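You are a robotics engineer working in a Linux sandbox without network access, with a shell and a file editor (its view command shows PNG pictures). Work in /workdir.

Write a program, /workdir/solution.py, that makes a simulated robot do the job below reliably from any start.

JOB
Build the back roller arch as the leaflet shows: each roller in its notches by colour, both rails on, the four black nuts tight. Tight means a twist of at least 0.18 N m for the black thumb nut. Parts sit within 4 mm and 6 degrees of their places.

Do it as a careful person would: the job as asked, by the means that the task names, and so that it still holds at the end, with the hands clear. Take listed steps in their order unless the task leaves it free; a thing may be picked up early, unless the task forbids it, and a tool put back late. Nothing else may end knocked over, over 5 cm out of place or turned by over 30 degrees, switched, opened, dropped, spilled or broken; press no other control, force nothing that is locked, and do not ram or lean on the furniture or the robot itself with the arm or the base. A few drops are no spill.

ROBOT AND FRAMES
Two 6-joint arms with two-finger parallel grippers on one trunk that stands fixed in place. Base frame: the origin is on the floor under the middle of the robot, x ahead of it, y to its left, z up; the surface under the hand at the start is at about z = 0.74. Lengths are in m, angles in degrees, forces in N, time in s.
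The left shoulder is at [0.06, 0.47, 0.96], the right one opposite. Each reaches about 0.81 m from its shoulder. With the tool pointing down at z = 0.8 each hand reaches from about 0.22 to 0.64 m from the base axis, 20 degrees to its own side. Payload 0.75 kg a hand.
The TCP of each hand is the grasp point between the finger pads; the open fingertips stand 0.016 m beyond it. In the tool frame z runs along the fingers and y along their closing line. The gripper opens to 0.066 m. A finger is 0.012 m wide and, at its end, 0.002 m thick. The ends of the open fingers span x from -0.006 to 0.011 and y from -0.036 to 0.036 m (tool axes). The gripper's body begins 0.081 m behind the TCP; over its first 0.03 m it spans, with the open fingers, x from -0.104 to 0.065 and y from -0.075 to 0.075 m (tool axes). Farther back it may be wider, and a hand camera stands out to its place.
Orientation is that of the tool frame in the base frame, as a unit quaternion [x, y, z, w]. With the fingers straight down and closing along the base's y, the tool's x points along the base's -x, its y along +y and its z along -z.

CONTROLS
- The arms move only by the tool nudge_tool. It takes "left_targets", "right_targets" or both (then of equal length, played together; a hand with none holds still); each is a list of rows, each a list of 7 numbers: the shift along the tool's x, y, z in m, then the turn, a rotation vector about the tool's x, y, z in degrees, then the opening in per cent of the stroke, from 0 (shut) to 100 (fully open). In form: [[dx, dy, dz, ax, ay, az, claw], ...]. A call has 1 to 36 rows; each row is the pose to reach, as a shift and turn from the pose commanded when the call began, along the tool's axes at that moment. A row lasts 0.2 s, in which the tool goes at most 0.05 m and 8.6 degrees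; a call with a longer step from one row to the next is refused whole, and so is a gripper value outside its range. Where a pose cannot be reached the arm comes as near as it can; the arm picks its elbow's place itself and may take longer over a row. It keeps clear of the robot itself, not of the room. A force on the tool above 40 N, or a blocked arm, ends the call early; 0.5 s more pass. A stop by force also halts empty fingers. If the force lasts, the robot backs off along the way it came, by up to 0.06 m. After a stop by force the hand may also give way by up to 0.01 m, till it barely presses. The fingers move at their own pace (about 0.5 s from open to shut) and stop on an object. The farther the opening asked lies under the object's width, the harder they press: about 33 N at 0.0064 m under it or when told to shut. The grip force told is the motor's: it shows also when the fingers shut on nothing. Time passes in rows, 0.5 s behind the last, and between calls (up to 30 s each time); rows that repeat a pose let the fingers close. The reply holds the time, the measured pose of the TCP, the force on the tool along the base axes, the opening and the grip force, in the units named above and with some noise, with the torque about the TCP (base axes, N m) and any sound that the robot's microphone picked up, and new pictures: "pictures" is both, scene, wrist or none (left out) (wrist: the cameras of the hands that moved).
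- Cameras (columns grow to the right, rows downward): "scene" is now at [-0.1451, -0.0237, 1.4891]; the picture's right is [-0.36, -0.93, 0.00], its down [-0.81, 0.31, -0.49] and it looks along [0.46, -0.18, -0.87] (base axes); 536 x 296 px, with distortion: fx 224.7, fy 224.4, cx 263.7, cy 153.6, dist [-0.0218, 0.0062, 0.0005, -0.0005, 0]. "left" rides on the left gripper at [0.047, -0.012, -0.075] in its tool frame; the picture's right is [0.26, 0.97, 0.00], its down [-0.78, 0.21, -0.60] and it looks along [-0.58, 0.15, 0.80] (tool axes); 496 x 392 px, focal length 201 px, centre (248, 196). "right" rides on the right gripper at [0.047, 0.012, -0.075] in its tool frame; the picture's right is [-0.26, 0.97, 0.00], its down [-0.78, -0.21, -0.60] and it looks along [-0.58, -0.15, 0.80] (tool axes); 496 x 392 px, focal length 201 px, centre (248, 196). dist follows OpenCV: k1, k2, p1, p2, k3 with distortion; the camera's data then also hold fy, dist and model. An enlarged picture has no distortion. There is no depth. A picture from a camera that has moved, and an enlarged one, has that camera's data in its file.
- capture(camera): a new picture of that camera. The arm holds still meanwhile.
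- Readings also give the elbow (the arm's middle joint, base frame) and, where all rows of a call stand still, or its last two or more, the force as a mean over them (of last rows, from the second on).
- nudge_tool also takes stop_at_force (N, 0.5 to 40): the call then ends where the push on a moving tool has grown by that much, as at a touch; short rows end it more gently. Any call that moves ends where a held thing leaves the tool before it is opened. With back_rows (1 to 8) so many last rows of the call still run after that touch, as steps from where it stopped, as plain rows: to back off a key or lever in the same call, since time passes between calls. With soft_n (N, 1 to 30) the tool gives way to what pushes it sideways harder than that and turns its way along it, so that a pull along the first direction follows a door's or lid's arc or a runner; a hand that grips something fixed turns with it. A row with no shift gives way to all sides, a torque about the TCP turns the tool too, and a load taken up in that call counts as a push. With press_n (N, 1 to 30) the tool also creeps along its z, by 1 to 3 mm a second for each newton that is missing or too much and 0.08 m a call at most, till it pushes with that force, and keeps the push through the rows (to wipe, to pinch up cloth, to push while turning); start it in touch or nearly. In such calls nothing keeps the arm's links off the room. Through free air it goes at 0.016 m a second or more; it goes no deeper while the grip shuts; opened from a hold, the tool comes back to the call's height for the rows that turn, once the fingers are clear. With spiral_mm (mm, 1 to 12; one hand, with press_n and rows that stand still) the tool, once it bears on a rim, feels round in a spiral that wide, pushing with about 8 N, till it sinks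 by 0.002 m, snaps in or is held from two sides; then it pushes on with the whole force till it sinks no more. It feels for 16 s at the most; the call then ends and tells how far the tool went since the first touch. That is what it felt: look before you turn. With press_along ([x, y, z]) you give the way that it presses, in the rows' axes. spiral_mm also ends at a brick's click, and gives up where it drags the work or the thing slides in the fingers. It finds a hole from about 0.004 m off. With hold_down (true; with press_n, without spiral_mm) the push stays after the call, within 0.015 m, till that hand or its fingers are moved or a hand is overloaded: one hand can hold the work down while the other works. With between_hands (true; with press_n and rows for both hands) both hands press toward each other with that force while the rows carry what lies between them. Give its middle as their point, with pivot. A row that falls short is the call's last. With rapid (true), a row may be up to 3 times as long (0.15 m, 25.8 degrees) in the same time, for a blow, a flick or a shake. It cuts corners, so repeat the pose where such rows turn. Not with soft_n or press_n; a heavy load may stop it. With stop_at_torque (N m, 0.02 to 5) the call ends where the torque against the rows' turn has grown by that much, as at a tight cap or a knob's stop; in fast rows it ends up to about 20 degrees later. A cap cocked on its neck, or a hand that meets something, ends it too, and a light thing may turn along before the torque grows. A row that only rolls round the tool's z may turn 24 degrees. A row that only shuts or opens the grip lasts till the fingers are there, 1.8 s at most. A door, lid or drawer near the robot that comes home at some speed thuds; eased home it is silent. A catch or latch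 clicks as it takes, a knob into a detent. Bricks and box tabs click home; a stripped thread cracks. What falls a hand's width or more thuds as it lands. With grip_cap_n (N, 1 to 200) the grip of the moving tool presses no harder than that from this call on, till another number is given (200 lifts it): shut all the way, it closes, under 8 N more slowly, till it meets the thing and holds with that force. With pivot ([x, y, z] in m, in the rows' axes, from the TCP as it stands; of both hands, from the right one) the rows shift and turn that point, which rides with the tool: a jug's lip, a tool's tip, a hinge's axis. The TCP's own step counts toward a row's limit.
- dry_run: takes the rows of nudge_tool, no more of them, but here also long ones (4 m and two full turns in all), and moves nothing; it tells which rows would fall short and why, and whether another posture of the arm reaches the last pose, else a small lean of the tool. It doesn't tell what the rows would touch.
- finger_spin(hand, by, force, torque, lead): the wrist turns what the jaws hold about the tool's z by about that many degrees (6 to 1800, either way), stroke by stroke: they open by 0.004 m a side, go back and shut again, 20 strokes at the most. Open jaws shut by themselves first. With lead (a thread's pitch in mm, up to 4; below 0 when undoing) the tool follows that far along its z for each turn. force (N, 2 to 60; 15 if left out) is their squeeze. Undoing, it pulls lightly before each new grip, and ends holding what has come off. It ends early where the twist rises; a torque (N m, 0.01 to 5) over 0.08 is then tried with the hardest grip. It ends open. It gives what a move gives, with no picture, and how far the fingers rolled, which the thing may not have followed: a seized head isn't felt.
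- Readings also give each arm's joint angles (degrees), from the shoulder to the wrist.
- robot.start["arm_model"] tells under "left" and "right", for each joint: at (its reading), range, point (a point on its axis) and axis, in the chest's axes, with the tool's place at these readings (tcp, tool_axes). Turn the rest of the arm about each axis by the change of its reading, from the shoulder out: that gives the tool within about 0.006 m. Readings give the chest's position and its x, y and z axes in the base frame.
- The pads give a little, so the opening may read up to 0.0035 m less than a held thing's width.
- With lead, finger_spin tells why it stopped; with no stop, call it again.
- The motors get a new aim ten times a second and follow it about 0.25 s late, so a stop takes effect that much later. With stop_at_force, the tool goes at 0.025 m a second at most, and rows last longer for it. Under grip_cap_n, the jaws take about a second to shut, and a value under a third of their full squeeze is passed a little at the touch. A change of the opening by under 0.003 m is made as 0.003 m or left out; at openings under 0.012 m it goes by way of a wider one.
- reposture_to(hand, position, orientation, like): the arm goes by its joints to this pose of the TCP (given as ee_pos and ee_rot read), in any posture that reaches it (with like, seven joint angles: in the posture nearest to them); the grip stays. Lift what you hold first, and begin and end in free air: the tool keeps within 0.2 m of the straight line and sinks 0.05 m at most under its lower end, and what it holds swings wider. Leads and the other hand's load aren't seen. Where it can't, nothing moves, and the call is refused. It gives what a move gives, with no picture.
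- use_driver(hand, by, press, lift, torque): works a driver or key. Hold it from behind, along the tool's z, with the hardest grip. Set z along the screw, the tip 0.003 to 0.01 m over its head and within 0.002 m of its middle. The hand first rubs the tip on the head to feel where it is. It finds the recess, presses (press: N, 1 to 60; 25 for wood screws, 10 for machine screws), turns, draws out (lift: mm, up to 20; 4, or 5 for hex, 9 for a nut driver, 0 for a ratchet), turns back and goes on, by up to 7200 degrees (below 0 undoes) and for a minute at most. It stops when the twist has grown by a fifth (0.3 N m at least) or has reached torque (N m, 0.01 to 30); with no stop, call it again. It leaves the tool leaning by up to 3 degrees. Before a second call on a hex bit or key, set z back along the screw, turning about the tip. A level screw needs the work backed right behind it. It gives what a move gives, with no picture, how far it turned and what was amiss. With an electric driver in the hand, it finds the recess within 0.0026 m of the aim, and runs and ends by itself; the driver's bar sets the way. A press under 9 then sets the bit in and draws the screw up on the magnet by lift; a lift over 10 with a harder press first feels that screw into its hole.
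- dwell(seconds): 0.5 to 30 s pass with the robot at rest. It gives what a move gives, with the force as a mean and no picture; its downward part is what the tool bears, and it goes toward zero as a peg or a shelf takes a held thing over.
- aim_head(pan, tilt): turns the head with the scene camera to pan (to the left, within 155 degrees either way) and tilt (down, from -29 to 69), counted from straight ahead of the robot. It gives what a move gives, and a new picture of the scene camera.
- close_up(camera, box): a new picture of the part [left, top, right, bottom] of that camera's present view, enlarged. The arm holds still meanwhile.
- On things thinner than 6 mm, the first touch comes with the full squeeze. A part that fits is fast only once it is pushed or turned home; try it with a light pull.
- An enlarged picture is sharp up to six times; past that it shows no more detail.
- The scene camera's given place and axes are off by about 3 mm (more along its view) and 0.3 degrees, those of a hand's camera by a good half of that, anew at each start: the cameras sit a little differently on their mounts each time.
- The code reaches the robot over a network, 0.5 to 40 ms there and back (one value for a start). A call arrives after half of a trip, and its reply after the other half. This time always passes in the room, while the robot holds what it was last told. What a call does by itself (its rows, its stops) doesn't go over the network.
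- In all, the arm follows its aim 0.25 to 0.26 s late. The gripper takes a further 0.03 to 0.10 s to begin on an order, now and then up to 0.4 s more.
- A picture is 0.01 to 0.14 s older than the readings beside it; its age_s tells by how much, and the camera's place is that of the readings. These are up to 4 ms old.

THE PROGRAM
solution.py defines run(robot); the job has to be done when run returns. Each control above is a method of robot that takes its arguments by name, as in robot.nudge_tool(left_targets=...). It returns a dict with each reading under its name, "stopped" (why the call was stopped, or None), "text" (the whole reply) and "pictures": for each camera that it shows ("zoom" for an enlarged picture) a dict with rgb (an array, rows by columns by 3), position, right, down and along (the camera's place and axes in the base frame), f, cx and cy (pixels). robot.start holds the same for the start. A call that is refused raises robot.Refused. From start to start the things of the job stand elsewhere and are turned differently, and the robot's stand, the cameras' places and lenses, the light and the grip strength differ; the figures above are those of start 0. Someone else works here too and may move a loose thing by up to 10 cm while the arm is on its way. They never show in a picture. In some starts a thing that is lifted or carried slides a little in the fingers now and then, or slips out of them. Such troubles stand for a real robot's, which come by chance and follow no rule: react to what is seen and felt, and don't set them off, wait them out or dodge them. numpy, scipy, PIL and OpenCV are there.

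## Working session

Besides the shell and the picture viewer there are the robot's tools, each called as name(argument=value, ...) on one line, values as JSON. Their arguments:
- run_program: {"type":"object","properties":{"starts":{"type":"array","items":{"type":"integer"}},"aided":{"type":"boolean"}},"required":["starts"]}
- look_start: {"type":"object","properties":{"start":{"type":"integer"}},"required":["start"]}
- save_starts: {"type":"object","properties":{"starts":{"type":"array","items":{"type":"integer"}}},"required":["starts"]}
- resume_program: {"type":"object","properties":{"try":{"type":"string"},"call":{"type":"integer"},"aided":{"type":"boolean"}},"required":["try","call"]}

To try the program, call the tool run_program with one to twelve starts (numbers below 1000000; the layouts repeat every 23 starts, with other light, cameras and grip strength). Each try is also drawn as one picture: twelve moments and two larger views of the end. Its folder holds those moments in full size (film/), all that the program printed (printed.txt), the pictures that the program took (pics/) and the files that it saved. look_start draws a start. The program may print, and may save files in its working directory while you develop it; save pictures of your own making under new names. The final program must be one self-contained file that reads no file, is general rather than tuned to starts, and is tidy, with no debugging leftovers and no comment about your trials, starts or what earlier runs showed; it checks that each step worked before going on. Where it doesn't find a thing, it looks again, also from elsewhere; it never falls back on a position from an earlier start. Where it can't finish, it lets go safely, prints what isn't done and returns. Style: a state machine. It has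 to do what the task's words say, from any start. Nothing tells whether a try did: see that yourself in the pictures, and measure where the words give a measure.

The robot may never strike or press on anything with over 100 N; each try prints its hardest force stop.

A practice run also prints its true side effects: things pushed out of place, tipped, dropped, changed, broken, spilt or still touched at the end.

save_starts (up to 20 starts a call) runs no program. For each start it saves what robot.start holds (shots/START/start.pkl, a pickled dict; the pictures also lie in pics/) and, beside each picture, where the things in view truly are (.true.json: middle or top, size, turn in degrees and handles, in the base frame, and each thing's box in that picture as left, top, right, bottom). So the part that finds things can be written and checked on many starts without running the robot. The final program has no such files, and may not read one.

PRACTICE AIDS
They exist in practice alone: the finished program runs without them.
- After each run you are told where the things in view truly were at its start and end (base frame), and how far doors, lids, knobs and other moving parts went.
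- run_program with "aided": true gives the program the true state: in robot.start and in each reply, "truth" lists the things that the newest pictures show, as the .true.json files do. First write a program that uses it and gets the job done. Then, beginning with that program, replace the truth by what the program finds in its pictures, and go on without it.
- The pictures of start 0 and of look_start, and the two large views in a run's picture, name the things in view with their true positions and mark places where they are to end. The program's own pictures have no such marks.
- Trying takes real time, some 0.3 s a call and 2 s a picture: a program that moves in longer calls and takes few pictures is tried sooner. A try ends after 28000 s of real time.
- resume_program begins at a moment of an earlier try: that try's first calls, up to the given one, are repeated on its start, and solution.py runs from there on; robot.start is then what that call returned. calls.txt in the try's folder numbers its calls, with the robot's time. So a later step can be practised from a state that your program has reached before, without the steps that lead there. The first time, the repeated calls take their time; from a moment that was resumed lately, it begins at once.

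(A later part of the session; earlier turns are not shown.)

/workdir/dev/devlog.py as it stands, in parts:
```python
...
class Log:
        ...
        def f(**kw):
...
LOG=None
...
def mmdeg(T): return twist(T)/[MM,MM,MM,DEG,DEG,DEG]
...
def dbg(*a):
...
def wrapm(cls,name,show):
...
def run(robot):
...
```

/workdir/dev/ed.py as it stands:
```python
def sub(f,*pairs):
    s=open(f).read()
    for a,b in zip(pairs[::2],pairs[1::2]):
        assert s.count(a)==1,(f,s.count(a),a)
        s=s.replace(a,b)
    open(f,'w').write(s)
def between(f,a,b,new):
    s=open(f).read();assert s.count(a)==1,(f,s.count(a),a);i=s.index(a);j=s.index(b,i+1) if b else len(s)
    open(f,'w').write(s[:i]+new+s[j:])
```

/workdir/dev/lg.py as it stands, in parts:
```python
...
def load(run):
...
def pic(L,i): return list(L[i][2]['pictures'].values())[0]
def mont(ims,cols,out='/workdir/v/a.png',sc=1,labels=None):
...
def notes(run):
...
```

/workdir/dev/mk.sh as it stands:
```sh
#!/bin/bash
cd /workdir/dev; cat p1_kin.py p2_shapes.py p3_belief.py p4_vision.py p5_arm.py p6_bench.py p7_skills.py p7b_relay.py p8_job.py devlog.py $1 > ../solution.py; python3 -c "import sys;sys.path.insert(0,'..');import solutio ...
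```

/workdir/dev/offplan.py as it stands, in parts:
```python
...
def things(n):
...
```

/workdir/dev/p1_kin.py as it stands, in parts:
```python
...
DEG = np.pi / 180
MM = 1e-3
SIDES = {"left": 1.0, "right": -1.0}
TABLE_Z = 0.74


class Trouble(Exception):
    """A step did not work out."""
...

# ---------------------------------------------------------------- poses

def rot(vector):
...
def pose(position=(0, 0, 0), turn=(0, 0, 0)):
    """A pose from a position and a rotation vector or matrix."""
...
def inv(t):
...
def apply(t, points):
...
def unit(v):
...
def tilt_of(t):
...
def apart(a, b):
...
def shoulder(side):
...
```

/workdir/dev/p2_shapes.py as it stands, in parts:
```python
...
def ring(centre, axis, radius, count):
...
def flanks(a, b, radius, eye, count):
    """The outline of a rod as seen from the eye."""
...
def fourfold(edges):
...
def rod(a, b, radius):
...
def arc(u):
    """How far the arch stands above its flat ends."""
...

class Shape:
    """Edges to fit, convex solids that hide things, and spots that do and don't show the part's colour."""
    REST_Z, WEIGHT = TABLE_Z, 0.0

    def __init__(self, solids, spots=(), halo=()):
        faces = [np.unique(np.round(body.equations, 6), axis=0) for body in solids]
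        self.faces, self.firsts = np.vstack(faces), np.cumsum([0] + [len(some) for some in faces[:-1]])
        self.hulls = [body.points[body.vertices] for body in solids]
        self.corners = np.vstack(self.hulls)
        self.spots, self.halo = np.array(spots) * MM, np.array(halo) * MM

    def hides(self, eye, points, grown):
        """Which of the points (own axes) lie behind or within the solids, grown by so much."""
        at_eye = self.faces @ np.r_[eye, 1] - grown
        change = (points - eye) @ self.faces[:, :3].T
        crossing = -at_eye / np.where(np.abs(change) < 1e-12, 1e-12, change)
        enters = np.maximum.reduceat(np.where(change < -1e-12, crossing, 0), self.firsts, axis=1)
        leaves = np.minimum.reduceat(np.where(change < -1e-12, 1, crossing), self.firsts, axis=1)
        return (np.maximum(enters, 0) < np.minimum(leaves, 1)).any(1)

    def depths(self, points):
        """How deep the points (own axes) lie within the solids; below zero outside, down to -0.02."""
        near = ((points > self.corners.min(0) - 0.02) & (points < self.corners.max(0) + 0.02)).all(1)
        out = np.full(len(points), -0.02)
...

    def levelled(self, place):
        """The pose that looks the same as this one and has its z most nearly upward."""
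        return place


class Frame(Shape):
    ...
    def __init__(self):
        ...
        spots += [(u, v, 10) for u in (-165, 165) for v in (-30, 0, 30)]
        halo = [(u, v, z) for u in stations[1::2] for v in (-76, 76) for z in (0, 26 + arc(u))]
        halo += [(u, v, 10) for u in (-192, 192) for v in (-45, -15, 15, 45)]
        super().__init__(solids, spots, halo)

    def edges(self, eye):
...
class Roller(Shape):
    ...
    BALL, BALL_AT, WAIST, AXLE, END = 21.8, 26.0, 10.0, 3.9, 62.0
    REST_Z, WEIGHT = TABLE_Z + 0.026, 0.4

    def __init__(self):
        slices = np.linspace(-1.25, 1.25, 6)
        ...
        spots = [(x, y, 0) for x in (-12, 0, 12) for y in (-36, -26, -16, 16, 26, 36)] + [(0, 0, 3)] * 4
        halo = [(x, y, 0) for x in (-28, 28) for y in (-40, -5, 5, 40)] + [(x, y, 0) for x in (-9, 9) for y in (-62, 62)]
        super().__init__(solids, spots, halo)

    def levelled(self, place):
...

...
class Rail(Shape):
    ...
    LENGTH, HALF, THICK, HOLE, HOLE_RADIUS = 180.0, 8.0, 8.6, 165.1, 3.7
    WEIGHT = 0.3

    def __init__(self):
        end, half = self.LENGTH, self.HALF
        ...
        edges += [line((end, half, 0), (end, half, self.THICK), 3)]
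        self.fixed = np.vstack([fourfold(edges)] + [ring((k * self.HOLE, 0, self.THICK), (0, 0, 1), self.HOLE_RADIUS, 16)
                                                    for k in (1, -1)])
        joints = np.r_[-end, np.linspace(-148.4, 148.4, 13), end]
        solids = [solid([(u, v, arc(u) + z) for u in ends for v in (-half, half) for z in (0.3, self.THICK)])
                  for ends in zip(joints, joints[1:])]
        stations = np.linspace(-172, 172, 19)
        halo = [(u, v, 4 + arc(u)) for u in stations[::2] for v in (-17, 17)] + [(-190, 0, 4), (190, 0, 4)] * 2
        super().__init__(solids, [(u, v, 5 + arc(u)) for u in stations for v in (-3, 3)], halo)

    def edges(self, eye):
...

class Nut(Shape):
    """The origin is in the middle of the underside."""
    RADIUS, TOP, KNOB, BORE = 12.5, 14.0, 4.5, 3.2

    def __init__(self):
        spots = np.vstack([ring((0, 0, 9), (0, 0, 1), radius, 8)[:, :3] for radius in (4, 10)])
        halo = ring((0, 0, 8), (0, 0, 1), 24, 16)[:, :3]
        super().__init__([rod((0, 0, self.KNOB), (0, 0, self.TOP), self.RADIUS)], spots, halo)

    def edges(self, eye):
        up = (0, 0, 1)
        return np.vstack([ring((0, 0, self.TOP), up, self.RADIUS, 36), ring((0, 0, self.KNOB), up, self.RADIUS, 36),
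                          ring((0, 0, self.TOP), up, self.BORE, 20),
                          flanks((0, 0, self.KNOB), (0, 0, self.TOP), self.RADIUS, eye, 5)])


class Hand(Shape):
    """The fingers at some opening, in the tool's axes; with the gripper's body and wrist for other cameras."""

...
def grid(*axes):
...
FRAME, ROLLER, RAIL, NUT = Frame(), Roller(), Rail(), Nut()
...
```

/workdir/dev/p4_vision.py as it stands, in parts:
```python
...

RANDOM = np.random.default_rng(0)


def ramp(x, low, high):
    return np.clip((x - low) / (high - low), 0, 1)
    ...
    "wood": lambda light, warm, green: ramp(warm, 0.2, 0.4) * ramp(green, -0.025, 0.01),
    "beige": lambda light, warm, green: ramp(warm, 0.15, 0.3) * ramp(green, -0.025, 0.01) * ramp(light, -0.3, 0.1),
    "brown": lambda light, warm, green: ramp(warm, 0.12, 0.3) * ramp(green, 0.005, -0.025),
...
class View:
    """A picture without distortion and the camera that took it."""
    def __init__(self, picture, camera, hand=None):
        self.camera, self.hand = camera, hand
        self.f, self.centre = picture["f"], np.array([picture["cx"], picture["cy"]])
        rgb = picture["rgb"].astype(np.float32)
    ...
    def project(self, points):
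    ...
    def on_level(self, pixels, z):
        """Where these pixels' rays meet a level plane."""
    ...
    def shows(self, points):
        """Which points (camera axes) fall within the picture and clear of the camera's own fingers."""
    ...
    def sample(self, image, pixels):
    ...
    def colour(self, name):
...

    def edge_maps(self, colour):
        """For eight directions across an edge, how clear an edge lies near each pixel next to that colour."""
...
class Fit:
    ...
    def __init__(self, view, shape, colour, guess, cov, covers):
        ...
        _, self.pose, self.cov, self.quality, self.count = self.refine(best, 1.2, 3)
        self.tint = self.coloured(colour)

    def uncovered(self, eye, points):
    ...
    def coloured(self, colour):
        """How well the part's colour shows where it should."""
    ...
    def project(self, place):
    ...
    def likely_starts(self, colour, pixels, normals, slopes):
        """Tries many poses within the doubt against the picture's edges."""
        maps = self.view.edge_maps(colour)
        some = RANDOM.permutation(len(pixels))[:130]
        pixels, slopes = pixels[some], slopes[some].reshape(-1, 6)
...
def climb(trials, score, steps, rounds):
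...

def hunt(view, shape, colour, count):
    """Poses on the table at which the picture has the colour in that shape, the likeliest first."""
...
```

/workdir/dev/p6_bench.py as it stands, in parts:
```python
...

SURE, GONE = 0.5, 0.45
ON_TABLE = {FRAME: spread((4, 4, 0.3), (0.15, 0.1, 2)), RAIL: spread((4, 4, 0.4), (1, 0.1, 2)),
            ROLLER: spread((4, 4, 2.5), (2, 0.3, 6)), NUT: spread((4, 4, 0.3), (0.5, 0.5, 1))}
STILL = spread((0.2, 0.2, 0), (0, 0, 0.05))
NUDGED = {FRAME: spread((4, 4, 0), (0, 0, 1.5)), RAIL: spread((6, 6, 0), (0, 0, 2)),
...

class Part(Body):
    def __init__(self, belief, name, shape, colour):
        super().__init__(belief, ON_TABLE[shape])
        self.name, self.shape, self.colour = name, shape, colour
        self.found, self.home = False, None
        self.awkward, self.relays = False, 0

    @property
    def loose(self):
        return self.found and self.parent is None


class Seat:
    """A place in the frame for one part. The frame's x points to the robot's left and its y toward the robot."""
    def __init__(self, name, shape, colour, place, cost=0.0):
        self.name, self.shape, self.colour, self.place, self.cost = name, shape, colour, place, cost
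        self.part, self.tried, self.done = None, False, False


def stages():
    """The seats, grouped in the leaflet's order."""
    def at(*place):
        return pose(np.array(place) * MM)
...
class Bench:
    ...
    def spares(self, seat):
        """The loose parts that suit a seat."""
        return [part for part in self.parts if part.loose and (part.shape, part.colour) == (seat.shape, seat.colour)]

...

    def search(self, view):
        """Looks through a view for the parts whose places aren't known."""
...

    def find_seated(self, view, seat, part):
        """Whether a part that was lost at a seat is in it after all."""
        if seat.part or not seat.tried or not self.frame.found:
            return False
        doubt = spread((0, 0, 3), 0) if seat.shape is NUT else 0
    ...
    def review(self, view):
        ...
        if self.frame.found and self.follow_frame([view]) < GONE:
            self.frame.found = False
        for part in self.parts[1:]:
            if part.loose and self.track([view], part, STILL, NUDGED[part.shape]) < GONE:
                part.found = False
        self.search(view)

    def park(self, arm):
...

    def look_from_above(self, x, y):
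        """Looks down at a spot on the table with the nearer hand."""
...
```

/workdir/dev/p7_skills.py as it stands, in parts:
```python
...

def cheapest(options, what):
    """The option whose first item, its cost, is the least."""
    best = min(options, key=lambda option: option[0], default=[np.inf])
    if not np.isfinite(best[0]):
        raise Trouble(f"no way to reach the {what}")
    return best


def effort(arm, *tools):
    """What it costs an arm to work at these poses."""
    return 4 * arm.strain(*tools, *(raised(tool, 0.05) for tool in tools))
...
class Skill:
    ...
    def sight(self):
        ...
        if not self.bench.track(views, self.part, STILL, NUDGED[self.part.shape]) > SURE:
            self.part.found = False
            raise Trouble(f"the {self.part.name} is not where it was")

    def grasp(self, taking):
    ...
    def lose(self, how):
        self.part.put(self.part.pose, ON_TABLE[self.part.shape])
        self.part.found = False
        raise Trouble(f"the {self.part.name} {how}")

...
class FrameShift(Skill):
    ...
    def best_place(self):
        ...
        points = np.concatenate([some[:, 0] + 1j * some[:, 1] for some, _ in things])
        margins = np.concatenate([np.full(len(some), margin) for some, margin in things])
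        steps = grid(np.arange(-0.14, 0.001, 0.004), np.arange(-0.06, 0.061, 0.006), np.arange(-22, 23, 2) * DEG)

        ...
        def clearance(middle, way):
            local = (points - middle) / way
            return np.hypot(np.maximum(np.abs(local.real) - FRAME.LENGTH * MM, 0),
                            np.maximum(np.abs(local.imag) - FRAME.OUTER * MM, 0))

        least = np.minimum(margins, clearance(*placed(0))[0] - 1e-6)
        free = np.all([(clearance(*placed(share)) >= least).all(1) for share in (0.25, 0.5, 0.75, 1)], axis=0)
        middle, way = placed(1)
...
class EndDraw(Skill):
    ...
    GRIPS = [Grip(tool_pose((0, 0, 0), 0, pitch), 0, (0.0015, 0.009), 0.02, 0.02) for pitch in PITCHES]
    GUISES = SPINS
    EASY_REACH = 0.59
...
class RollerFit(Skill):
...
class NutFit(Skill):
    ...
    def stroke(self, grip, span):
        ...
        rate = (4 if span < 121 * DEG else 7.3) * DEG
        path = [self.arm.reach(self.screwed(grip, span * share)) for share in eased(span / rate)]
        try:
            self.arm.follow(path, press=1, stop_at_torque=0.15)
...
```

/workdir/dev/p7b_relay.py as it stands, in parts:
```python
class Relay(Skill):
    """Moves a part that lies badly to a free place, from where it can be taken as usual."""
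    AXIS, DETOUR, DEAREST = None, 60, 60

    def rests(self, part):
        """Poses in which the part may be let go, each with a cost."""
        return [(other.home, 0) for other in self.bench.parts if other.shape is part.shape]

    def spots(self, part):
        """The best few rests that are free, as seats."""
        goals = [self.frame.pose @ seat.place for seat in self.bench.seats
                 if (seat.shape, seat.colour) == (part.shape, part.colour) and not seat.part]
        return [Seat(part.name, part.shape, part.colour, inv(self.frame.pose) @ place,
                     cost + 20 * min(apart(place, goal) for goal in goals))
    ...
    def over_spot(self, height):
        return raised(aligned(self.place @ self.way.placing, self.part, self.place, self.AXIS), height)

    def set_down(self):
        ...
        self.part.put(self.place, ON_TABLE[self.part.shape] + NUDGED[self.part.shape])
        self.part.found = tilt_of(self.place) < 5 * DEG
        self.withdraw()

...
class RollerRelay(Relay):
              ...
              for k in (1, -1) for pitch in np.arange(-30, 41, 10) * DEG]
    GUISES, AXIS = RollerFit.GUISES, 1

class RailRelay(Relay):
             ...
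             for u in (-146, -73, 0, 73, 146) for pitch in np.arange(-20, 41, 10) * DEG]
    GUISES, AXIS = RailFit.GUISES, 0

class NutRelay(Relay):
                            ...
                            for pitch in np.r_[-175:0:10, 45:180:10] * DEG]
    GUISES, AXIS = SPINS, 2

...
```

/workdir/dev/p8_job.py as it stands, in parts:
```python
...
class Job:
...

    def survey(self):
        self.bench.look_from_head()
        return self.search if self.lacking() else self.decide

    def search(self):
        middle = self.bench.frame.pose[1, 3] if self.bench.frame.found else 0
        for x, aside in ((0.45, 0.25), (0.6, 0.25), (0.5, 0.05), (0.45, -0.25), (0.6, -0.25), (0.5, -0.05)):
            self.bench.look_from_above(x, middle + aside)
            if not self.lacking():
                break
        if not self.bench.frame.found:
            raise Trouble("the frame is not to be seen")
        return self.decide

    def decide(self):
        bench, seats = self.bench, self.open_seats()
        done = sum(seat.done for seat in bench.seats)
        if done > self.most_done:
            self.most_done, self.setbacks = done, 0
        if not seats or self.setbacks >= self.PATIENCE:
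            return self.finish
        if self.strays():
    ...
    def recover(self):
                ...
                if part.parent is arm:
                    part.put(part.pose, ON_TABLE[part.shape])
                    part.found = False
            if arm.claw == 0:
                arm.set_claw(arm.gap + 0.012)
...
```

```bash
cd /workdir/dev; cat > edit5.py <<'E'
from ed import *
between('p2_shapes.py','class Shape:','    def hides(self','''class Shape:
    """Edges to fit, convex solids that hide things, and spots that show the part's colour."""
    REST_Z, WEIGHT = TABLE_Z, 0.0
    TUMBLES = [(0, 0, 0, 0)]  # ways to lie after a fall: roll, pitch and their deviations, in degrees

    def __init__(self, solids, spots=()):
        faces = [np.unique(np.round(body.equations, 6), axis=0) for body in solids]
        self.faces, self.firsts = np.vstack(faces), np.cumsum([0] + [len(some) for some in faces[:-1]])
        self.hulls = [body.points[body.vertices] for body in solids]
        self.corners, self.spots = np.vstack(self.hulls), np.array(spots) * MM

    @functools.cached_property
    def skin(self):
        """Points of the coloured solids, each with a direction in which it stands out farthest."""
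        hulls = [hull for hull in self.hulls if np.ptp(hull, axis=0).min() > 8 * MM]
        ways = unit(RANDOM.normal(size=(len(hulls), 200, 3)))
        points = np.vstack([hull[(some @ hull.T).argmax(1)] for hull, some in zip(hulls, ways)])
        ways = ways.reshape(-1, 3)
        free = np.flatnonzero(self.depths(points + 5 * MM * ways) < -3 * MM)
        some = RANDOM.permutation(free)[:160]
        return points[some], ways[some]

''')
sub('p2_shapes.py',
'''        halo = [(u, v, z) for u in stations[1::2] for v in (-76, 76) for z in (0, 26 + arc(u))]
        halo += [(u, v, 10) for u in (-192, 192) for v in (-45, -15, 15, 45)]
        super().__init__(solids, spots, halo)
''','''        super().__init__(solids, spots)
''',
'''        halo = [(x, y, 0) for x in (-28, 28) for y in (-40, -5, 5, 40)] + [(x, y, 0) for x in (-9, 9) for y in (-62, 62)]
        super().__init__(solids, spots, halo)
''','''        super().__init__(solids, spots)
''',
'''    REST_Z, WEIGHT = TABLE_Z + 0.026, 0.4
''','''    REST_Z, WEIGHT = TABLE_Z + 0.026, 0.4
    TUMBLES = [(0, 0, 5, 0), (0, 0, 35, 0)]
''',
'''        stations = np.linspace(-172, 172, 19)
        halo = [(u, v, 4 + arc(u)) for u in stations[::2] for v in (-17, 17)] + [(-190, 0, 4), (190, 0, 4)] * 2
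        super().__init__(solids, [(u, v, 5 + arc(u)) for u in stations for v in (-3, 3)], halo)
''','''        super().__init__(solids, [(u, v, 5 + arc(u)) for u in np.linspace(-172, 172, 19) for v in (-3, 3)])
''',
'''    WEIGHT = 0.3
''','''    WEIGHT = 0.3
    TUMBLES = [(0, 0, 0, 0), (90, 0, 0, 0), (0, 0, 8, 6), (90, 0, 45, 6)]
''',
'''        self.fixed = np.vstack([fourfold(edges)] + [ring((k * self.HOLE, 0, self.THICK), (0, 0, 1), self.HOLE_RADIUS, 16)
                                                    for k in (1, -1)])
''','''        holes = [ring((k * self.HOLE, 0, z), (0, 0, 1), self.HOLE_RADIUS, 16) for k in (1, -1) for z in (0, self.THICK)]
        self.fixed = np.vstack([fourfold(edges)] + holes)
''')
between('p2_shapes.py','class Nut(Shape):','class Hand(Shape):','''class Nut(Shape):
    """A knob on a boss; the origin is in the middle of the underside."""
    RADIUS, TOP, KNOB, BOSS, BORE = 12.5, 14.0, 4.5, 6.5, 3.2
    TUMBLES = [(0, 0, 0, 0), (180, 0, 0, 0), (90, 0, 5, 0), (90, 0, 60, 0)]

    def __init__(self):
        solids = [rod((0, 0, self.KNOB), (0, 0, self.TOP), self.RADIUS), rod((0, 0, 0), (0, 0, self.KNOB), self.BOSS)]
        super().__init__(solids, np.vstack([ring((0, 0, 9), (0, 0, 1), radius, 8)[:, :3] for radius in (4, 10)]))

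    def edges(self, eye):
        rings = [(self.TOP, self.RADIUS, 36), (self.KNOB, self.RADIUS, 36), (self.TOP, self.BORE, 20)]
        if eye[2] < 0:
            rings += [(0, self.BOSS, 20), (0, self.BORE, 20)]
        return np.vstack([ring((0, 0, z), (0, 0, 1), radius, count) for z, radius, count in rings]
                         + [flanks((0, 0, self.KNOB), (0, 0, self.TOP), self.RADIUS, eye, 5)])


''')
sub('p1_kin.py','TABLE_Z = 0.74\n','TABLE_Z = 0.74\nRANDOM = np.random.default_rng(0)\n')
sub('p4_vision.py','''RANDOM = np.random.default_rng(0)


''','',
'''ramp(light, -0.3, 0.1),''','''ramp(light, -0.7, 0.1),''',
'''    def edge_maps(self, colour):''','''    def covered(self, things):
        """The pixels that the fingers or these shapes at their places take up."""
        columns, rows = (np.arange(1.5, size + 1.5, 3) for size in self.size)
        rays, place = self.rays(grid(rows, columns)[:, ::-1]), self.camera.pose
        taken = ~self.shows(rays)
        for shape, at in things:
            taken |= shape.hides(apply(inv(at), place[:3, 3]), apply(inv(at) @ place, 2 * rays), 1.5 * MM)
        return np.kron(taken.reshape(len(rows), -1), np.ones((3, 3), bool))[:self.size[1], :self.size[0]]

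    def edge_maps(self, colour):''')
between('p4_vision.py','def hunt(view',None,'''def hunt(view, shape, fits, count, tumbled):
    """Poses at which the pixels' fits are high within the shape's outline and low round it, the likeliest first.

    A trial is x, y, a lift off the table, and yaw, roll and pitch.
    """
    pixels = np.argwhere(fits > 0.6)[:, ::-1] + 0.5
    hits = view.on_level(pixels, shape.REST_Z + 0.01)
    pixels = pixels[(np.abs(hits[:, 0] - 0.55) < 0.3) & (np.abs(hits[:, 1]) < 0.6)]
    if len(pixels) < 10:
        return []
    to_camera, eye, smooth = inv(view.camera.pose), view.camera.pose[:3, 3], cv2.GaussianBlur(fits, (0, 0), 1)
    outmost = shape.corners[ConvexHull(shape.corners).vertices]
    skin, ways = shape.skin

    def placed(trials):
        turns = Rotation.from_euler("ZXY", trials[:, 3:]).as_matrix()
        heights = shape.REST_Z + np.abs(trials[:, 2]) + outmost[:, 2].min() - (turns[:, 2] @ outmost.T).min(1)
        return np.c_[trials[:, :2], heights], turns

    def shown(points, origins, turns):
        at = view.project(points @ (to_camera[:3, :3] @ turns).transpose(0, 2, 1) + apply(to_camera, origins)[:, None])
        return np.where(((at > 0) & (at < view.size)).all(-1), view.sample(smooth, at), 0.4)

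    def score(trials):
        at = placed(trials)
        outline = np.abs(np.einsum("ni,nij->nj", unit(eye - at[0]), at[1]) @ ways.T) < 0.4
        contrast = 0.5 * shown(skin - 3 * MM * ways, *at) - 0.7 * shown(skin + 4 * MM * ways, *at)
        return 0.5 * shown(shape.spots, *at).mean(1) + (contrast * outline).sum(1) / outline.sum(1) - np.abs(trials[:, 2])

    trials = np.zeros((24000 if tumbled else 8000, 6))
    trials[:, 3] = RANDOM.random(len(trials)) * 2 * np.pi
    if tumbled:
        tumbles = RANDOM.choice(shape.TUMBLES, len(trials)) * DEG
        trials[:, 4:] = RANDOM.normal(tumbles[:, :2], tumbles[:, 2:])
        trials[:, 2] = np.maximum(0, RANDOM.uniform(-0.1, 0.065, len(trials)))
    origins, turns = placed(trials)
    spots = origins + np.einsum("nij,nj->ni", turns, RANDOM.choice(shape.spots, len(trials)))
    trials[:, :2] = (view.on_level(RANDOM.choice(pixels, len(trials)), spots[:, 2]) - spots)[:, :2]
    trials = trials[np.argsort(-shown(shape.spots, *placed(trials)).mean(1))[:len(trials) // 4]]
    size = np.abs(shape.spots).max(0)
    turn = 0.004 / np.maximum(size, 0.02)
    steps = np.r_[0.004, 0.004, 0.004 * tumbled, turn.min(), turn[1] * tumbled, turn[0] * tumbled * (shape is not ROLLER)]
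    trials, scores = climb(trials[np.argsort(-score(trials))[:300]], score, np.diag(steps), 12)
    places = np.array([pose(*at) for at in zip(*placed(trials))])
    return distinct(places[scores > 0.35], scores[scores > 0.35], shape.differs, count)

''')
sub('p2_shapes.py','''    def levelled(self, place):
        """The pose that looks the same as this one and has its z most nearly upward."""
        return place

''','''    def differs(self, a, b):
        """Whether two poses are told apart, given that the part looks the same after a half turn about its z."""
        alike = np.abs(np.diag(inv(a) @ b))[self.AXIS] > 0.9 and a[:3, 2] @ b[:3, 2] > 0.7
        return apart(a, b) > 0.015 or not alike

''',
'''    def levelled(self, place):
        return place @ pose(turn=(0, np.arctan2(place[2, 0], place[2, 2]), 0))

''','',
'''    REST_Z, WEIGHT = TABLE_Z, 0.0
''','''    REST_Z, WEIGHT, AXIS = TABLE_Z, 0.0, 0
''',
'''    REST_Z, WEIGHT = TABLE_Z + 0.026, 0.4
''','''    REST_Z, WEIGHT, AXIS = TABLE_Z + 0.026, 0.4, 1
''',
'''    TUMBLES = [(0, 0, 0, 0), (180, 0, 0, 0), (90, 0, 5, 0), (90, 0, 60, 0)]
''','''    AXIS, TUMBLES = 2, [(0, 0, 0, 0), (180, 0, 0, 0), (90, 0, 5, 0), (90, 0, 60, 0)]
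''')
sub('p7b_relay.py','    AXIS, DETOUR, DEAREST = None, 60, 60','    DETOUR = DEAREST = 60','self.place, self.AXIS)','self.place, self.part.shape.AXIS)',
'    GUISES, AXIS = RollerFit.GUISES, 1','    GUISES = RollerFit.GUISES','    GUISES, AXIS = RailFit.GUISES, 0','    GUISES = RailFit.GUISES','    GUISES, AXIS = SPINS, 2','    GUISES = SPINS')
sub('p6_bench.py',
'''STILL = spread(''','''ASKEW = {RAIL: spread(5, (10, 2, 2)), ROLLER: spread(7, (10, 0.3, 10)), NUT: spread(4, (12, 12, 1))}
STILL = spread(''',
'''        self.awkward, self.relays = False, 0

''','''        self.awkward, self.relays = False, 0
        self.hints = []  # where to look for it, once it is lost

    def lose(self):
        self.put(self.pose, ON_TABLE[self.shape])
        self.found, self.hints = False, [self.pose[:3, 3]] * (self.shape is not FRAME)

''',
'''            self.frame.found = False
''','''            self.frame.lose()
''',
'''                part.found = False
        self.search(view)
''','''                part.lose()
        self.search(view)
''')
between('p6_bench.py','    def search(self, view):','    def find_seated(','''    def finds(self, view, part, count, tumbled):
        """The fits of a missing part in a view, the best first."""
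        hue = {"beige": "wood"}
        alike = [(other.shape, other.pose) for other in self.parts
                 if other.found and hue.get(other.colour, other.colour) == hue.get(part.colour, part.colour)]
        fits = []
        for place in hunt(view, part.shape, np.where(view.covered(alike), 0.35, view.colour(part.colour)), count, tumbled):
            part.put(place, (ASKEW if tumbled else ON_TABLE)[part.shape])
            fits.append(self.fit(view, part))
        return sorted((fit for fit in fits if fit.quality > SURE and fit.count > 40
                       and self.vacant(part.shape, view.camera.pose @ fit.pose)), key=lambda fit: -fit.quality)

    def search(self, view):
        """Looks through a view for the missing parts. For those that may have tumbled it only notes hints."""
        for part in self.parts:
            if part.found or any(self.find_seated(view, seat, part) for seat in self.seats):
                continue
            tumbled = part.home is not None and part is not self.frame
            fits = self.finds(view, part, 8, tumbled)
            place = view.camera.pose @ fits[0].pose if fits else None
            if fits and tumbled:
                part.hints = [hint for hint in part.hints if np.linalg.norm(hint - place[:3, 3]) > 0.04] + [place[:3, 3]]
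            elif fits and fits[0].quality > 0.58:
                part.put(place, ON_TABLE[part.shape])
                part.found = self.observe(view, part).quality > SURE
                part.home = part.pose if part.found else None

''')
sub('p6_bench.py','''        if seat.part or not seat.tried or not self.frame.found:
''','''        if seat.part or not seat.tried or not self.frame.found or not seat.takes(part):
''',
'''        self.part, self.tried, self.done = None, False, False

''','''        self.part, self.tried, self.done = None, False, False

    def takes(self, part):
        return (part.shape, part.colour) == (self.shape, self.colour)

''',
'''if part.loose and (part.shape, part.colour) == (seat.shape, seat.colour)]''','''if part.loose and seat.takes(part)]''')
sub('p7b_relay.py','''        goals = [self.frame.pose @ seat.place for seat in self.bench.seats
                 if (seat.shape, seat.colour) == (part.shape, part.colour) and not seat.part]
''','''        goals = [self.frame.pose @ seat.place for seat in self.bench.seats if seat.takes(part) and not seat.part]
''',
'''        return [(other.home, 0) for other in self.bench.parts if other.shape is part.shape]''','''        return [(other.home, 0) for other in self.bench.parts if other.shape is part.shape and other.home is not None]''',
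'''        self.part.found = tilt_of(self.place) < 5 * DEG
''','''        if tilt_of(self.place) > 5 * DEG:
            self.part.lose()
''')
between('p6_bench.py','    def look_from_above(',None,'''    def hover(self, point, height):
        """Brings a hand's camera over a point. Gives the arm."""
        options = []
        for arm, aside, pitch in itertools.product(self.arms.values(), (0, -70, 70, -140, 140), (0, 15, 30, 45)):
            tool = tool_pose(point, arm.bearing(point) + aside * DEG, pitch * DEG) @ pose((0.5 * height, 0, -height))
            options.append((4 * arm.strain(tool) + abs(pitch - 20) * DEG + abs(aside) / 200 + self.clash(tool, OPEN)
                            + np.linalg.norm(point - shoulder(arm.side)), arm, tool))
        _, arm, tool = cheapest(options, "place to look from")
        self.park(self.other(arm))
        arm.claw = OPEN
        arm.travel(tool)
        return arm

    def look_from_above(self, x, y):
        self.review(self.hand_view(self.hover(np.array([x, y, TABLE_Z]), 0.19)))

    def inspect(self, part, point):
        """Looks closely for a lost part at a point, in whatever way it lies, and checks from a second side."""
        def closely():
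            self.look(arm)
            return self.hand_view(arm, point, zoom) if zoom else self.hand_view(arm)

        height, zoom = {RAIL: (0.17, None), ROLLER: (0.13, 1.6), NUT: (0.11, 2.4)}[part.shape]
        point = np.r_[point[:2], min(point[2], TABLE_Z + 0.05)]
        arm = self.hover(point, height)
        view = closely()
        if any(self.find_seated(view, seat, part) for seat in self.seats):
            return
        firsts = [(fit.quality, view.camera.pose @ fit.pose, fit.cov) for fit in self.finds(view, part, 14, True)[:5]]
        if firsts:
            point = firsts[0][1][:3, 3]
            swings = [pose(point, way) @ pose(-point) @ arm.pose for way in grid((-0.25, 0.25), (-0.25, 0.25), [0])]
            arm.go(min(swings, key=lambda tool: arm.strain(tool) + self.clash(tool, OPEN)), 0.02)
            view, seconds = closely(), []
            for quality, place, cov in firsts:
                part.put(place, cov + 0.1 * ASKEW[part.shape])
                seconds.append((quality + self.fit(view, part).quality, place, cov))
            _, place, cov = max(seconds, key=lambda second: second[0])
            part.put(place, cov + 0.1 * ASKEW[part.shape])
            part.found = self.observe(view, part).quality > SURE

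''')
sub('p7_skills.py','''def cheapest(options, what):
    """The option whose first item, its cost, is the least."""
    best = min(options, key=lambda option: option[0], default=[np.inf])
    if not np.isfinite(best[0]):
        raise Trouble(f"no way to reach the {what}")
    return best


''','',
'''            self.part.found = False
            raise Trouble(f"the {self.part.name} is not where it was")
''','''            self.lose("is not where it was")
''',
'''        self.part.put(self.part.pose, ON_TABLE[self.part.shape])
        self.part.found = False
        raise Trouble(f"the {self.part.name} {how}")''','''        self.part.lose()
        raise Trouble(f"the {self.part.name} {how}")''',
'''        path = [self.arm.reach(self.screwed(grip, span * share)) for share in eased(span / rate)]
''','''        path = [self.arm.joints_for(self.screwed(grip, span * share)) for share in eased(span / rate)]
        path = list(itertools.takewhile(lambda q: q is not None, path)) or [self.arm.q]
''',
'''        least = np.minimum(margins, clearance(*placed(0))[0] - 1e-6)
''','''        now_clear = clearance(*placed(0))[0]
        least = np.minimum(margins, [np.min(some) - 0.002 for some in np.split(now_clear, len(now_clear))])
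''')
sub('p7_skills.py','''        now_clear = clearance(*placed(0))[0]
        least = np.minimum(margins, [np.min(some) - 0.002 for some in np.split(now_clear, len(now_clear))])
''','''        firsts = np.cumsum([0] + [len(some) for some, _ in things[:-1]])
        least = np.minimum([margin for _, margin in things], clearance(*placed(0))[0] - 0.002)
''')
sub('p7_skills.py','''        margins = np.concatenate([np.full(len(some), margin) for some, margin in things])
''','''        firsts = np.cumsum([0] + [len(some) for some, _ in things[:-1]])
''','''        firsts = np.cumsum([0] + [len(some) for some, _ in things[:-1]])
        least =''','''        least =''',
'''            return np.hypot(np.maximum(np.abs(local.real) - FRAME.LENGTH * MM, 0),
                            np.maximum(np.abs(local.imag) - FRAME.OUTER * MM, 0))
''','''            return np.minimum.reduceat(np.hypot(np.maximum(np.abs(local.real) - FRAME.LENGTH * MM, 0),
                                                np.maximum(np.abs(local.imag) - FRAME.OUTER * MM, 0)), firsts, axis=1)
''')
sub('p1_kin.py','''# ---------------------------------------------------------------- poses
''','''def cheapest(options, what):
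    """The option whose first item, its cost, is the least."""
    best = min(options, key=lambda option: option[0], default=[np.inf])
    if not np.isfinite(best[0]):
        raise Trouble(f"no way to reach the {what}")
    return best


# ---------------------------------------------------------------- poses
''')
between('p8_job.py','    def survey(self):','    def decide(self):','''    def survey(self):
        self.bench.look_from_head()
        return self.search

    def search(self):
        """Follows up the hints, and looks over the table with the hands while something is lacking."""
        bench = self.bench
        middle = bench.frame.pose[1, 3] if bench.frame.found else 0
        spots = [(x, middle + aside) for aside in (-0.25, 0, 0.25) for x in (0.42, 0.64)]
        while True:
            for part in bench.parts:
                while part.hints and not part.found:
                    bench.inspect(part, part.hints.pop())
            if not spots or not self.lacking():
                break
            bench.look_from_above(*spots.pop())
        if not bench.frame.found:
            raise Trouble("the frame is not to be seen")
        return self.decide

''')
sub('p8_job.py','''                    part.put(part.pose, ON_TABLE[part.shape])
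                    part.found = False
''','''                    part.lose()
''')
E
python3 edit5.py && ./mk.sh; cat >> devlog.py <<'E'
def _red(s):
    return next(k for k in('FRAME','ROLLER','RAIL','NUT') if globals()[k] is s) if type(s) is not Hand else object.__reduce_ex__(s,2)
for c in (Frame,Roller,Rail,Nut): c.__reduce__=_red
wrapm(Bench,'inspect',lambda s,r,p,pt:[p.name,pt*1000,p.found,mmdeg(p.pose).round(),'tilt',round(tilt_of(p.pose)/DEG)])
_finds=Bench.finds
def _f(s,view,part,count,tumbled):
    if tumbled and hasattr(LOG,'log') and LOG.__class__.__name__=='Log':
        import io
        class P(pickle.Pickler):
            def persistent_id(_,o): return 'robot' if o is s.robot else 'view' if o is view.tones or o is view.layers else next((k for k in('FRAME','ROLLER','RAIL','NUT') if globals()[k] is o),None)
        st=dict(arms={k:(a.mean.copy(),a.q.copy(),a.gap,a.base.mean,a.camera.mean) for k,a in s.arms.items()},cov=s.belief.cov.astype(np.float64).copy(),head=s.head.mean,sc=s.scene_camera.mean,
                parts=[(p.found,p.pose,p.parent is s.frame) for p in s.parts],part=s.parts.index(part),cam=next((k for k,a in s.arms.items() if a.camera is view.camera),'scene'),n=view.n)
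        LOG.notes.append(('state',view.n,st))
    r=_finds(s,view,part,count,tumbled)
    if tumbled: dbg('finds',view.n,part.name,[(round(f.quality,2),f.count,(mmdeg(view.camera.pose@f.pose)[:3]).round().astype(int).tolist(),round(tilt_of(view.camera.pose@f.pose)/DEG)) for f in r[:4]])
    return r
Bench.finds=_f
E
python3 - <<'E'
s=open('/workdir/dev/devlog.py').read()
i=s.index('def _red(s):');j=s.index("wrapm(Bench,'inspect'")
s=s[:i]+s[j:]
i=s.index("        import io\n");j=s.index("        st=dict(arms")
s=s[:i]+s[j:]
open('/workdir/dev/devlog.py','w').write(s)
E
./mk.sh
cat > vt2.py <<'E'
"""first-survey finder test on logged scene views"""
import sys;sys.path.insert(0,'/workdir')
import solution as S
from solution import *
from lg import load,pic
from offplan import things
class Lg: n=0;t=0;notes=[]
S.LOG=Lg;S.dbg=S.say=lambda *a:None
def one(run):
    L=load(run);n=int(run.split('start')[1])%23
    class R: start=L[0][2]
    b=Bench(R);t0=time.process_time();k=0;out=[]
    for i,(nm,kw,r) in enumerate(L[:14]):
        if 'left_ee_pos' in r and i:
            for a in b.arms.values(): a.read(r)
        if nm=='aim_head': b.head.mean=camera_pose(pic(L,i))
        if nm=='close_up' and kw['camera']=='scene' and k<3:
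            k+=1;b.review(View(pic(L,i),b.scene_camera));out.append(sum(p.found for p in b.parts))
    T=things(n);bad=[]
    for p in b.parts:
        if not p.found: bad.append('no '+p.name);continue
        d=min(np.hypot(*(p.pose[:2,3]-t['centre'][:2])) for t in T if p.name in t['name'])
        if d>.012: bad.append(f'{p.name}@{(p.pose[:2,3]*1000).round()}')
    return f'{run} {out} {bad} {time.process_time()-t0:.0f}s'
if __name__=='__main__':
    from multiprocessing import Pool
    for l in Pool(2).imap(one,sys.argv[1:]): _=sys.stdout.write(l+'\n')
E
python3 vt2.py $(ls ../runs | grep "^020\|^016\|^014")
```

```text
014_start26 [np.int64(11), np.int64(12), np.int64(12)] ['no nut'] 47s
016_start1 [np.int64(12), np.int64(13), np.int64(13)] [] 40s
016_start3 [np.int64(12), np.int64(12), np.int64(12)] ['no nut'] 47s
016_start6 [np.int64(13), np.int64(13), np.int64(13)] [] 40s
016_start9 [np.int64(13), np.int64(13), np.int64(13)] [] 40s
020_start0 [np.int64(13), np.int64(13), np.int64(13)] [] 41s
020_start17 [np.int64(13), np.int64(13), np.int64(13)] [] 42s
020_start19 [np.int64(12), np.int64(12), np.int64(12)] ['no nut'] 47s
020_start2 [np.int64(13), np.int64(13), np.int64(13)] [] 39s
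020_start20 [np.int64(13), np.int64(13), np.int64(13)] [] 41s
020_start5 [np.int64(12), np.int64(13), np.int64(13)] ['nut@[ 477. -279.]', 'nut@[853. -67.]'] 44s
020_start7 [np.int64(12), np.int64(13), np.int64(13)] [] 43s
020_start9 [np.int64(13), np.int64(13), np.int64(13)] [] 43s
```

```bash
cd /workdir/dev; cat > prof.py <<'E'
import cProfile,pstats,vt2,sys,io
from vt2 import *
f=Bench.finds
def g(s,view,part,c,t):
    r=f(s,view,part,c,t)
    if part.shape is NUT: sys.stdout.write(f"{[(round(x.quality,2),x.count,round(float(x.tint),2),((view.camera.pose@x.pose)[:2,3]*1000).round().tolist()) for x in r]}\n")
    return r
Bench.finds=g
p=cProfile.Profile();p.enable();r=one(sys.argv[1]);p.disable()
s=io.StringIO();pstats.Stats(p,stream=s).sort_stats('tottime').print_stats(8);sys.stdout.write(r+'\n'+'\n'.join(l[:130] for l in s.getvalue().split('\n')[6:16])+'\n')
E
python3 prof.py 020_start5 | sed 's/np.float64//g'; python3 prof.py 020_start19 | sed 's/np.float64//g'| head -8
```

```text
[((0.87), 87, 1.0, [359.0, 305.0]), ((0.85), 87, 1.0, [476.0, -280.0]), ((0.84), 87, 1.0, [619.0, 317.0])]
[((0.86), 87, 1.0, [476.0, -280.0]), ((0.84), 87, 1.0, [619.0, 317.0])]
[((0.86), 87, 1.0, [587.0, -226.0]), ((0.84), 87, 1.0, [619.0, 317.0])]
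[((0.84), 87, 1.0, [619.0, 317.0])]
020_start5 [np.int64(13), np.int64(13), np.int64(13)] ['nut@[ 477. -279.]'] 47s
    54660    3.399    0.000    3.399    0.000 {method 'reduce' of 'numpy.ufunc' objects}
     5499    3.066    0.001    3.066    0.001 /workdir/solution.py:554(project)
      559    3.005    0.005    9.949    0.018 /workdir/solution.py:759(shown)
      103    1.939    0.019    4.456    0.043 /workdir/solution.py:600(edge_maps)
     1236    1.493    0.001    2.734    0.002 /workdir/solution.py:687(score)
      314    1.423    0.005    1.423    0.005 {imdecode}
     5234    1.413    0.000    2.200    0.000 /workdir/solution.py:279(hides)


[((0.9), 87, 1.0, [418.0, -307.0]), ((0.9), 87, 1.0, [672.0, 127.0]), ((0.85), 88, 1.0, [688.0, -329.0])]
[((0.9), 87, 1.0, [672.0, 127.0]), ((0.84), 88, 1.0, [688.0, -329.0])]
[((0.85), 87, 1.0, [688.0, -329.0])]
[]
[]
[]
020_start19 [np.int64(12), np.int64(12), np.int64(12)] ['no nut'] 52s
    59546    3.864    0.000    3.864    0.000 {method 'reduce' of 'numpy.ufunc' objects}
```

```bash
cd /workdir/dev; cat > edit6.py <<'E'
from ed import *
between('p6_bench.py','    def finds(self, view','    def find_seated(','''    def finds(self, view, part, count, tumbled):
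        """Where a missing part fits in a view, the best first."""
        hue = {"beige": "wood"}
        alike = [(other.shape, other.pose) for other in self.parts
                 if other.found and hue.get(other.colour, other.colour) == hue.get(part.colour, part.colour)]
        finds = []
        for place in hunt(view, part.shape, np.where(view.covered(alike), 0.35, view.colour(part.colour)), count, tumbled):
            part.put(place, (ASKEW if tumbled else ON_TABLE)[part.shape])
            fit = self.fit(view, part)
            if fit.quality > SURE and fit.count > 40 and self.vacant(part.shape, view.camera.pose @ fit.pose):
                finds.append(Find(fit.quality, view.camera.pose @ fit.pose, fit.cov))
        return sorted(finds, key=lambda find: -find.quality)

    def search(self, view):
        """Looks through a view for the missing parts. For those that may have tumbled it only notes hints."""
        finds = {}
        for part in self.parts:
            if part.found or any(self.find_seated(view, seat, part) for seat in self.seats):
                continue
            tumbled = part.home is not None and part is not self.frame
            kind = part.shape, part.colour, tumbled
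            if kind not in finds:
                finds[kind] = self.finds(view, part, 14 if part.shape is NUT else 8, tumbled)
            find = next((find for find in finds[kind] if self.vacant(part.shape, find.place)), None)
            if find and tumbled:
                point = find.place[:3, 3]
                part.hints = [hint for hint in part.hints if np.linalg.norm(hint - point) > 0.04] + [point]
            elif find and find.quality > PLAIN:
                part.put(find.place, ON_TABLE[part.shape])
                part.found = self.observe(view, part).quality > SURE
                part.home = part.pose if part.found else None

''')
sub('p6_bench.py','SURE, GONE = 0.5, 0.45\n','PLAIN, SURE, GONE = 0.66, 0.5, 0.45  # qualities of a fit\n',
'''

class Part(Body):''','''

Find = namedtuple("Find", "quality place cov")


class Part(Body):''',
'''        firsts = [(fit.quality, view.camera.pose @ fit.pose, fit.cov) for fit in self.finds(view, part, 14, True)[:5]]
''','''        firsts = self.finds(view, part, 14, True)[:5]
''','firsts[0][1][:3, 3]','firsts[0].place[:3, 3]')
sub('p4_vision.py','''        self.camera, self.hand = camera, hand
''','''        self.camera, self.hand, self.maps = camera, hand, {}
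''','''        maps = self.view.edge_maps(colour)
''','''        if colour not in self.view.maps:
            self.view.maps[colour] = self.view.edge_maps(colour)
        maps = self.view.maps[colour]
''',
'''        self.tint = self.coloured(colour)
''','''        self.tint = self.coloured(colour)
''')
sub('devlog.py',"[(round(f.quality,2),f.count,(mmdeg(view.camera.pose@f.pose)[:3]).round().astype(int).tolist(),round(tilt_of(view.camera.pose@f.pose)/DEG)) for f in r[:4]]","[(round(float(f.quality),2),(f.place[:3,3]*1000).round().astype(int).tolist(),round(tilt_of(f.place)/DEG)) for f in r[:4]]")
sub('vt2.py',"out.append(sum(p.found for p in b.parts))","out.append(int(sum(p.found for p in b.parts)))","    T=things(n);","    out.append(round(min(Q),2));Q.clear()\n    T=things(n);","def one(run):","Q=[]\n_o=Bench.observe\ndef o(s,v,p):\n    f=_o(s,v,p)\n    if not p.found: Q.append(float(f.quality))\n    return f\nBench.observe=o\ndef one(run):")
E
python3 edit6.py && ./mk.sh; OMP_NUM_THREADS=1 OPENBLAS_NUM_THREADS=1 python3 vt2.py $(ls ../runs | grep "^020\|^016\|^014")
```

```text
014_start26 [12, 13, 13, 0.78] [] 11s
016_start1 [12, 12, 13, 0.78] ['beige roller@[ 352. -123.]'] 12s
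016_start3 [12, 12, 12, 0.81] ['no nut'] 13s
016_start6 [13, 13, 13, 0.76] [] 11s
016_start9 [13, 13, 13, 0.8] [] 11s
020_start0 [12, 12, 13, 0.74] [] 13s
020_start17 [13, 13, 13, 0.78] [] 11s
020_start19 [12, 13, 13, 0.82] [] 12s
020_start2 [11, 12, 13, 0.77] [] 13s
020_start20 [13, 13, 13, 0.72] [] 10s
020_start5 [13, 13, 13, 0.77] ['nut@[ 477. -279.]'] 9s
020_start7 [13, 13, 13, 0.73] [] 9s
020_start9 [13, 13, 13, 0.79] [] 10s
```

```bash
cd /workdir/dev; export OMP_NUM_THREADS=1 OPENBLAS_NUM_THREADS=1; python3 - <<'E'
from ed import *
sub('p4_vision.py','''    trials, scores = climb(trials[np.argsort(-score(trials))[:300]], score, np.diag(steps), 12)
''','''    trials = trials[np.argsort(-score(trials))]
    cells = np.round(trials[:, :2] / 0.03) @ (1, 1000)
    crowded = np.tril(cells[:1500, None] == cells[:1500]).sum(1) > (60 if tumbled else 15)
    trials, scores = climb(trials[:1500][~crowded][:300], score, np.diag(steps), 12)
''')
E
./mk.sh; cat > vt3.py <<'E'
import vt2
from vt2 import *
from lg import mont
ims=[];h=S.hunt;want=globals()[sys.argv[2]]
def hh(view,shape,fits,count,tumbled):
    r=h(view,shape,fits,count,tumbled)
    if shape is want:
        im=np.dstack([fits*255]*3).astype(np.uint8).copy()
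        for k,p in enumerate(r):
            u=view.project(apply(inv(view.camera.pose)@p,shape.spots))
            for x in u: cv2.circle(im,(int(x[0]),int(x[1])),0,(255,0,0),-1)
            cv2.putText(im,str(k),(int(u[0,0])+6,int(u[0,1])),0,.4,(0,255,0),1)
        ims.append(im)
    return r
S.hunt=hh
sys.stdout.write(one(sys.argv[1])+'\n');mont(ims[:3],3,sys.argv[3])
E
python3 vt3.py 016_start3 NUT /tmp/a.png; python3 vt3.py 016_start1 ROLLER /tmp/b.png; python3 -c "
import cv2,numpy as np
a,b=cv2.imread('/tmp/a.png'),cv2.imread('/tmp/b.png');cv2.imwrite('/workdir/v/a.png',np.vstack([a,b]))"; python3 -c "
from offplan import *
print=S._print
print([(t['name'],t['centre']) for t in things(1) if 'beige' in t['name']])"
```

```text
016_start3 [12, 12, 12, 0.81] ['no nut'] 14s
016_start1 [12, 12, 13, 0.79] ['beige roller@[ 352. -123.]'] 13s
[('beige roller', [0.364, -0.069, 0.768]), ('beige roller', [0.364, -0.125, 0.768])]
```

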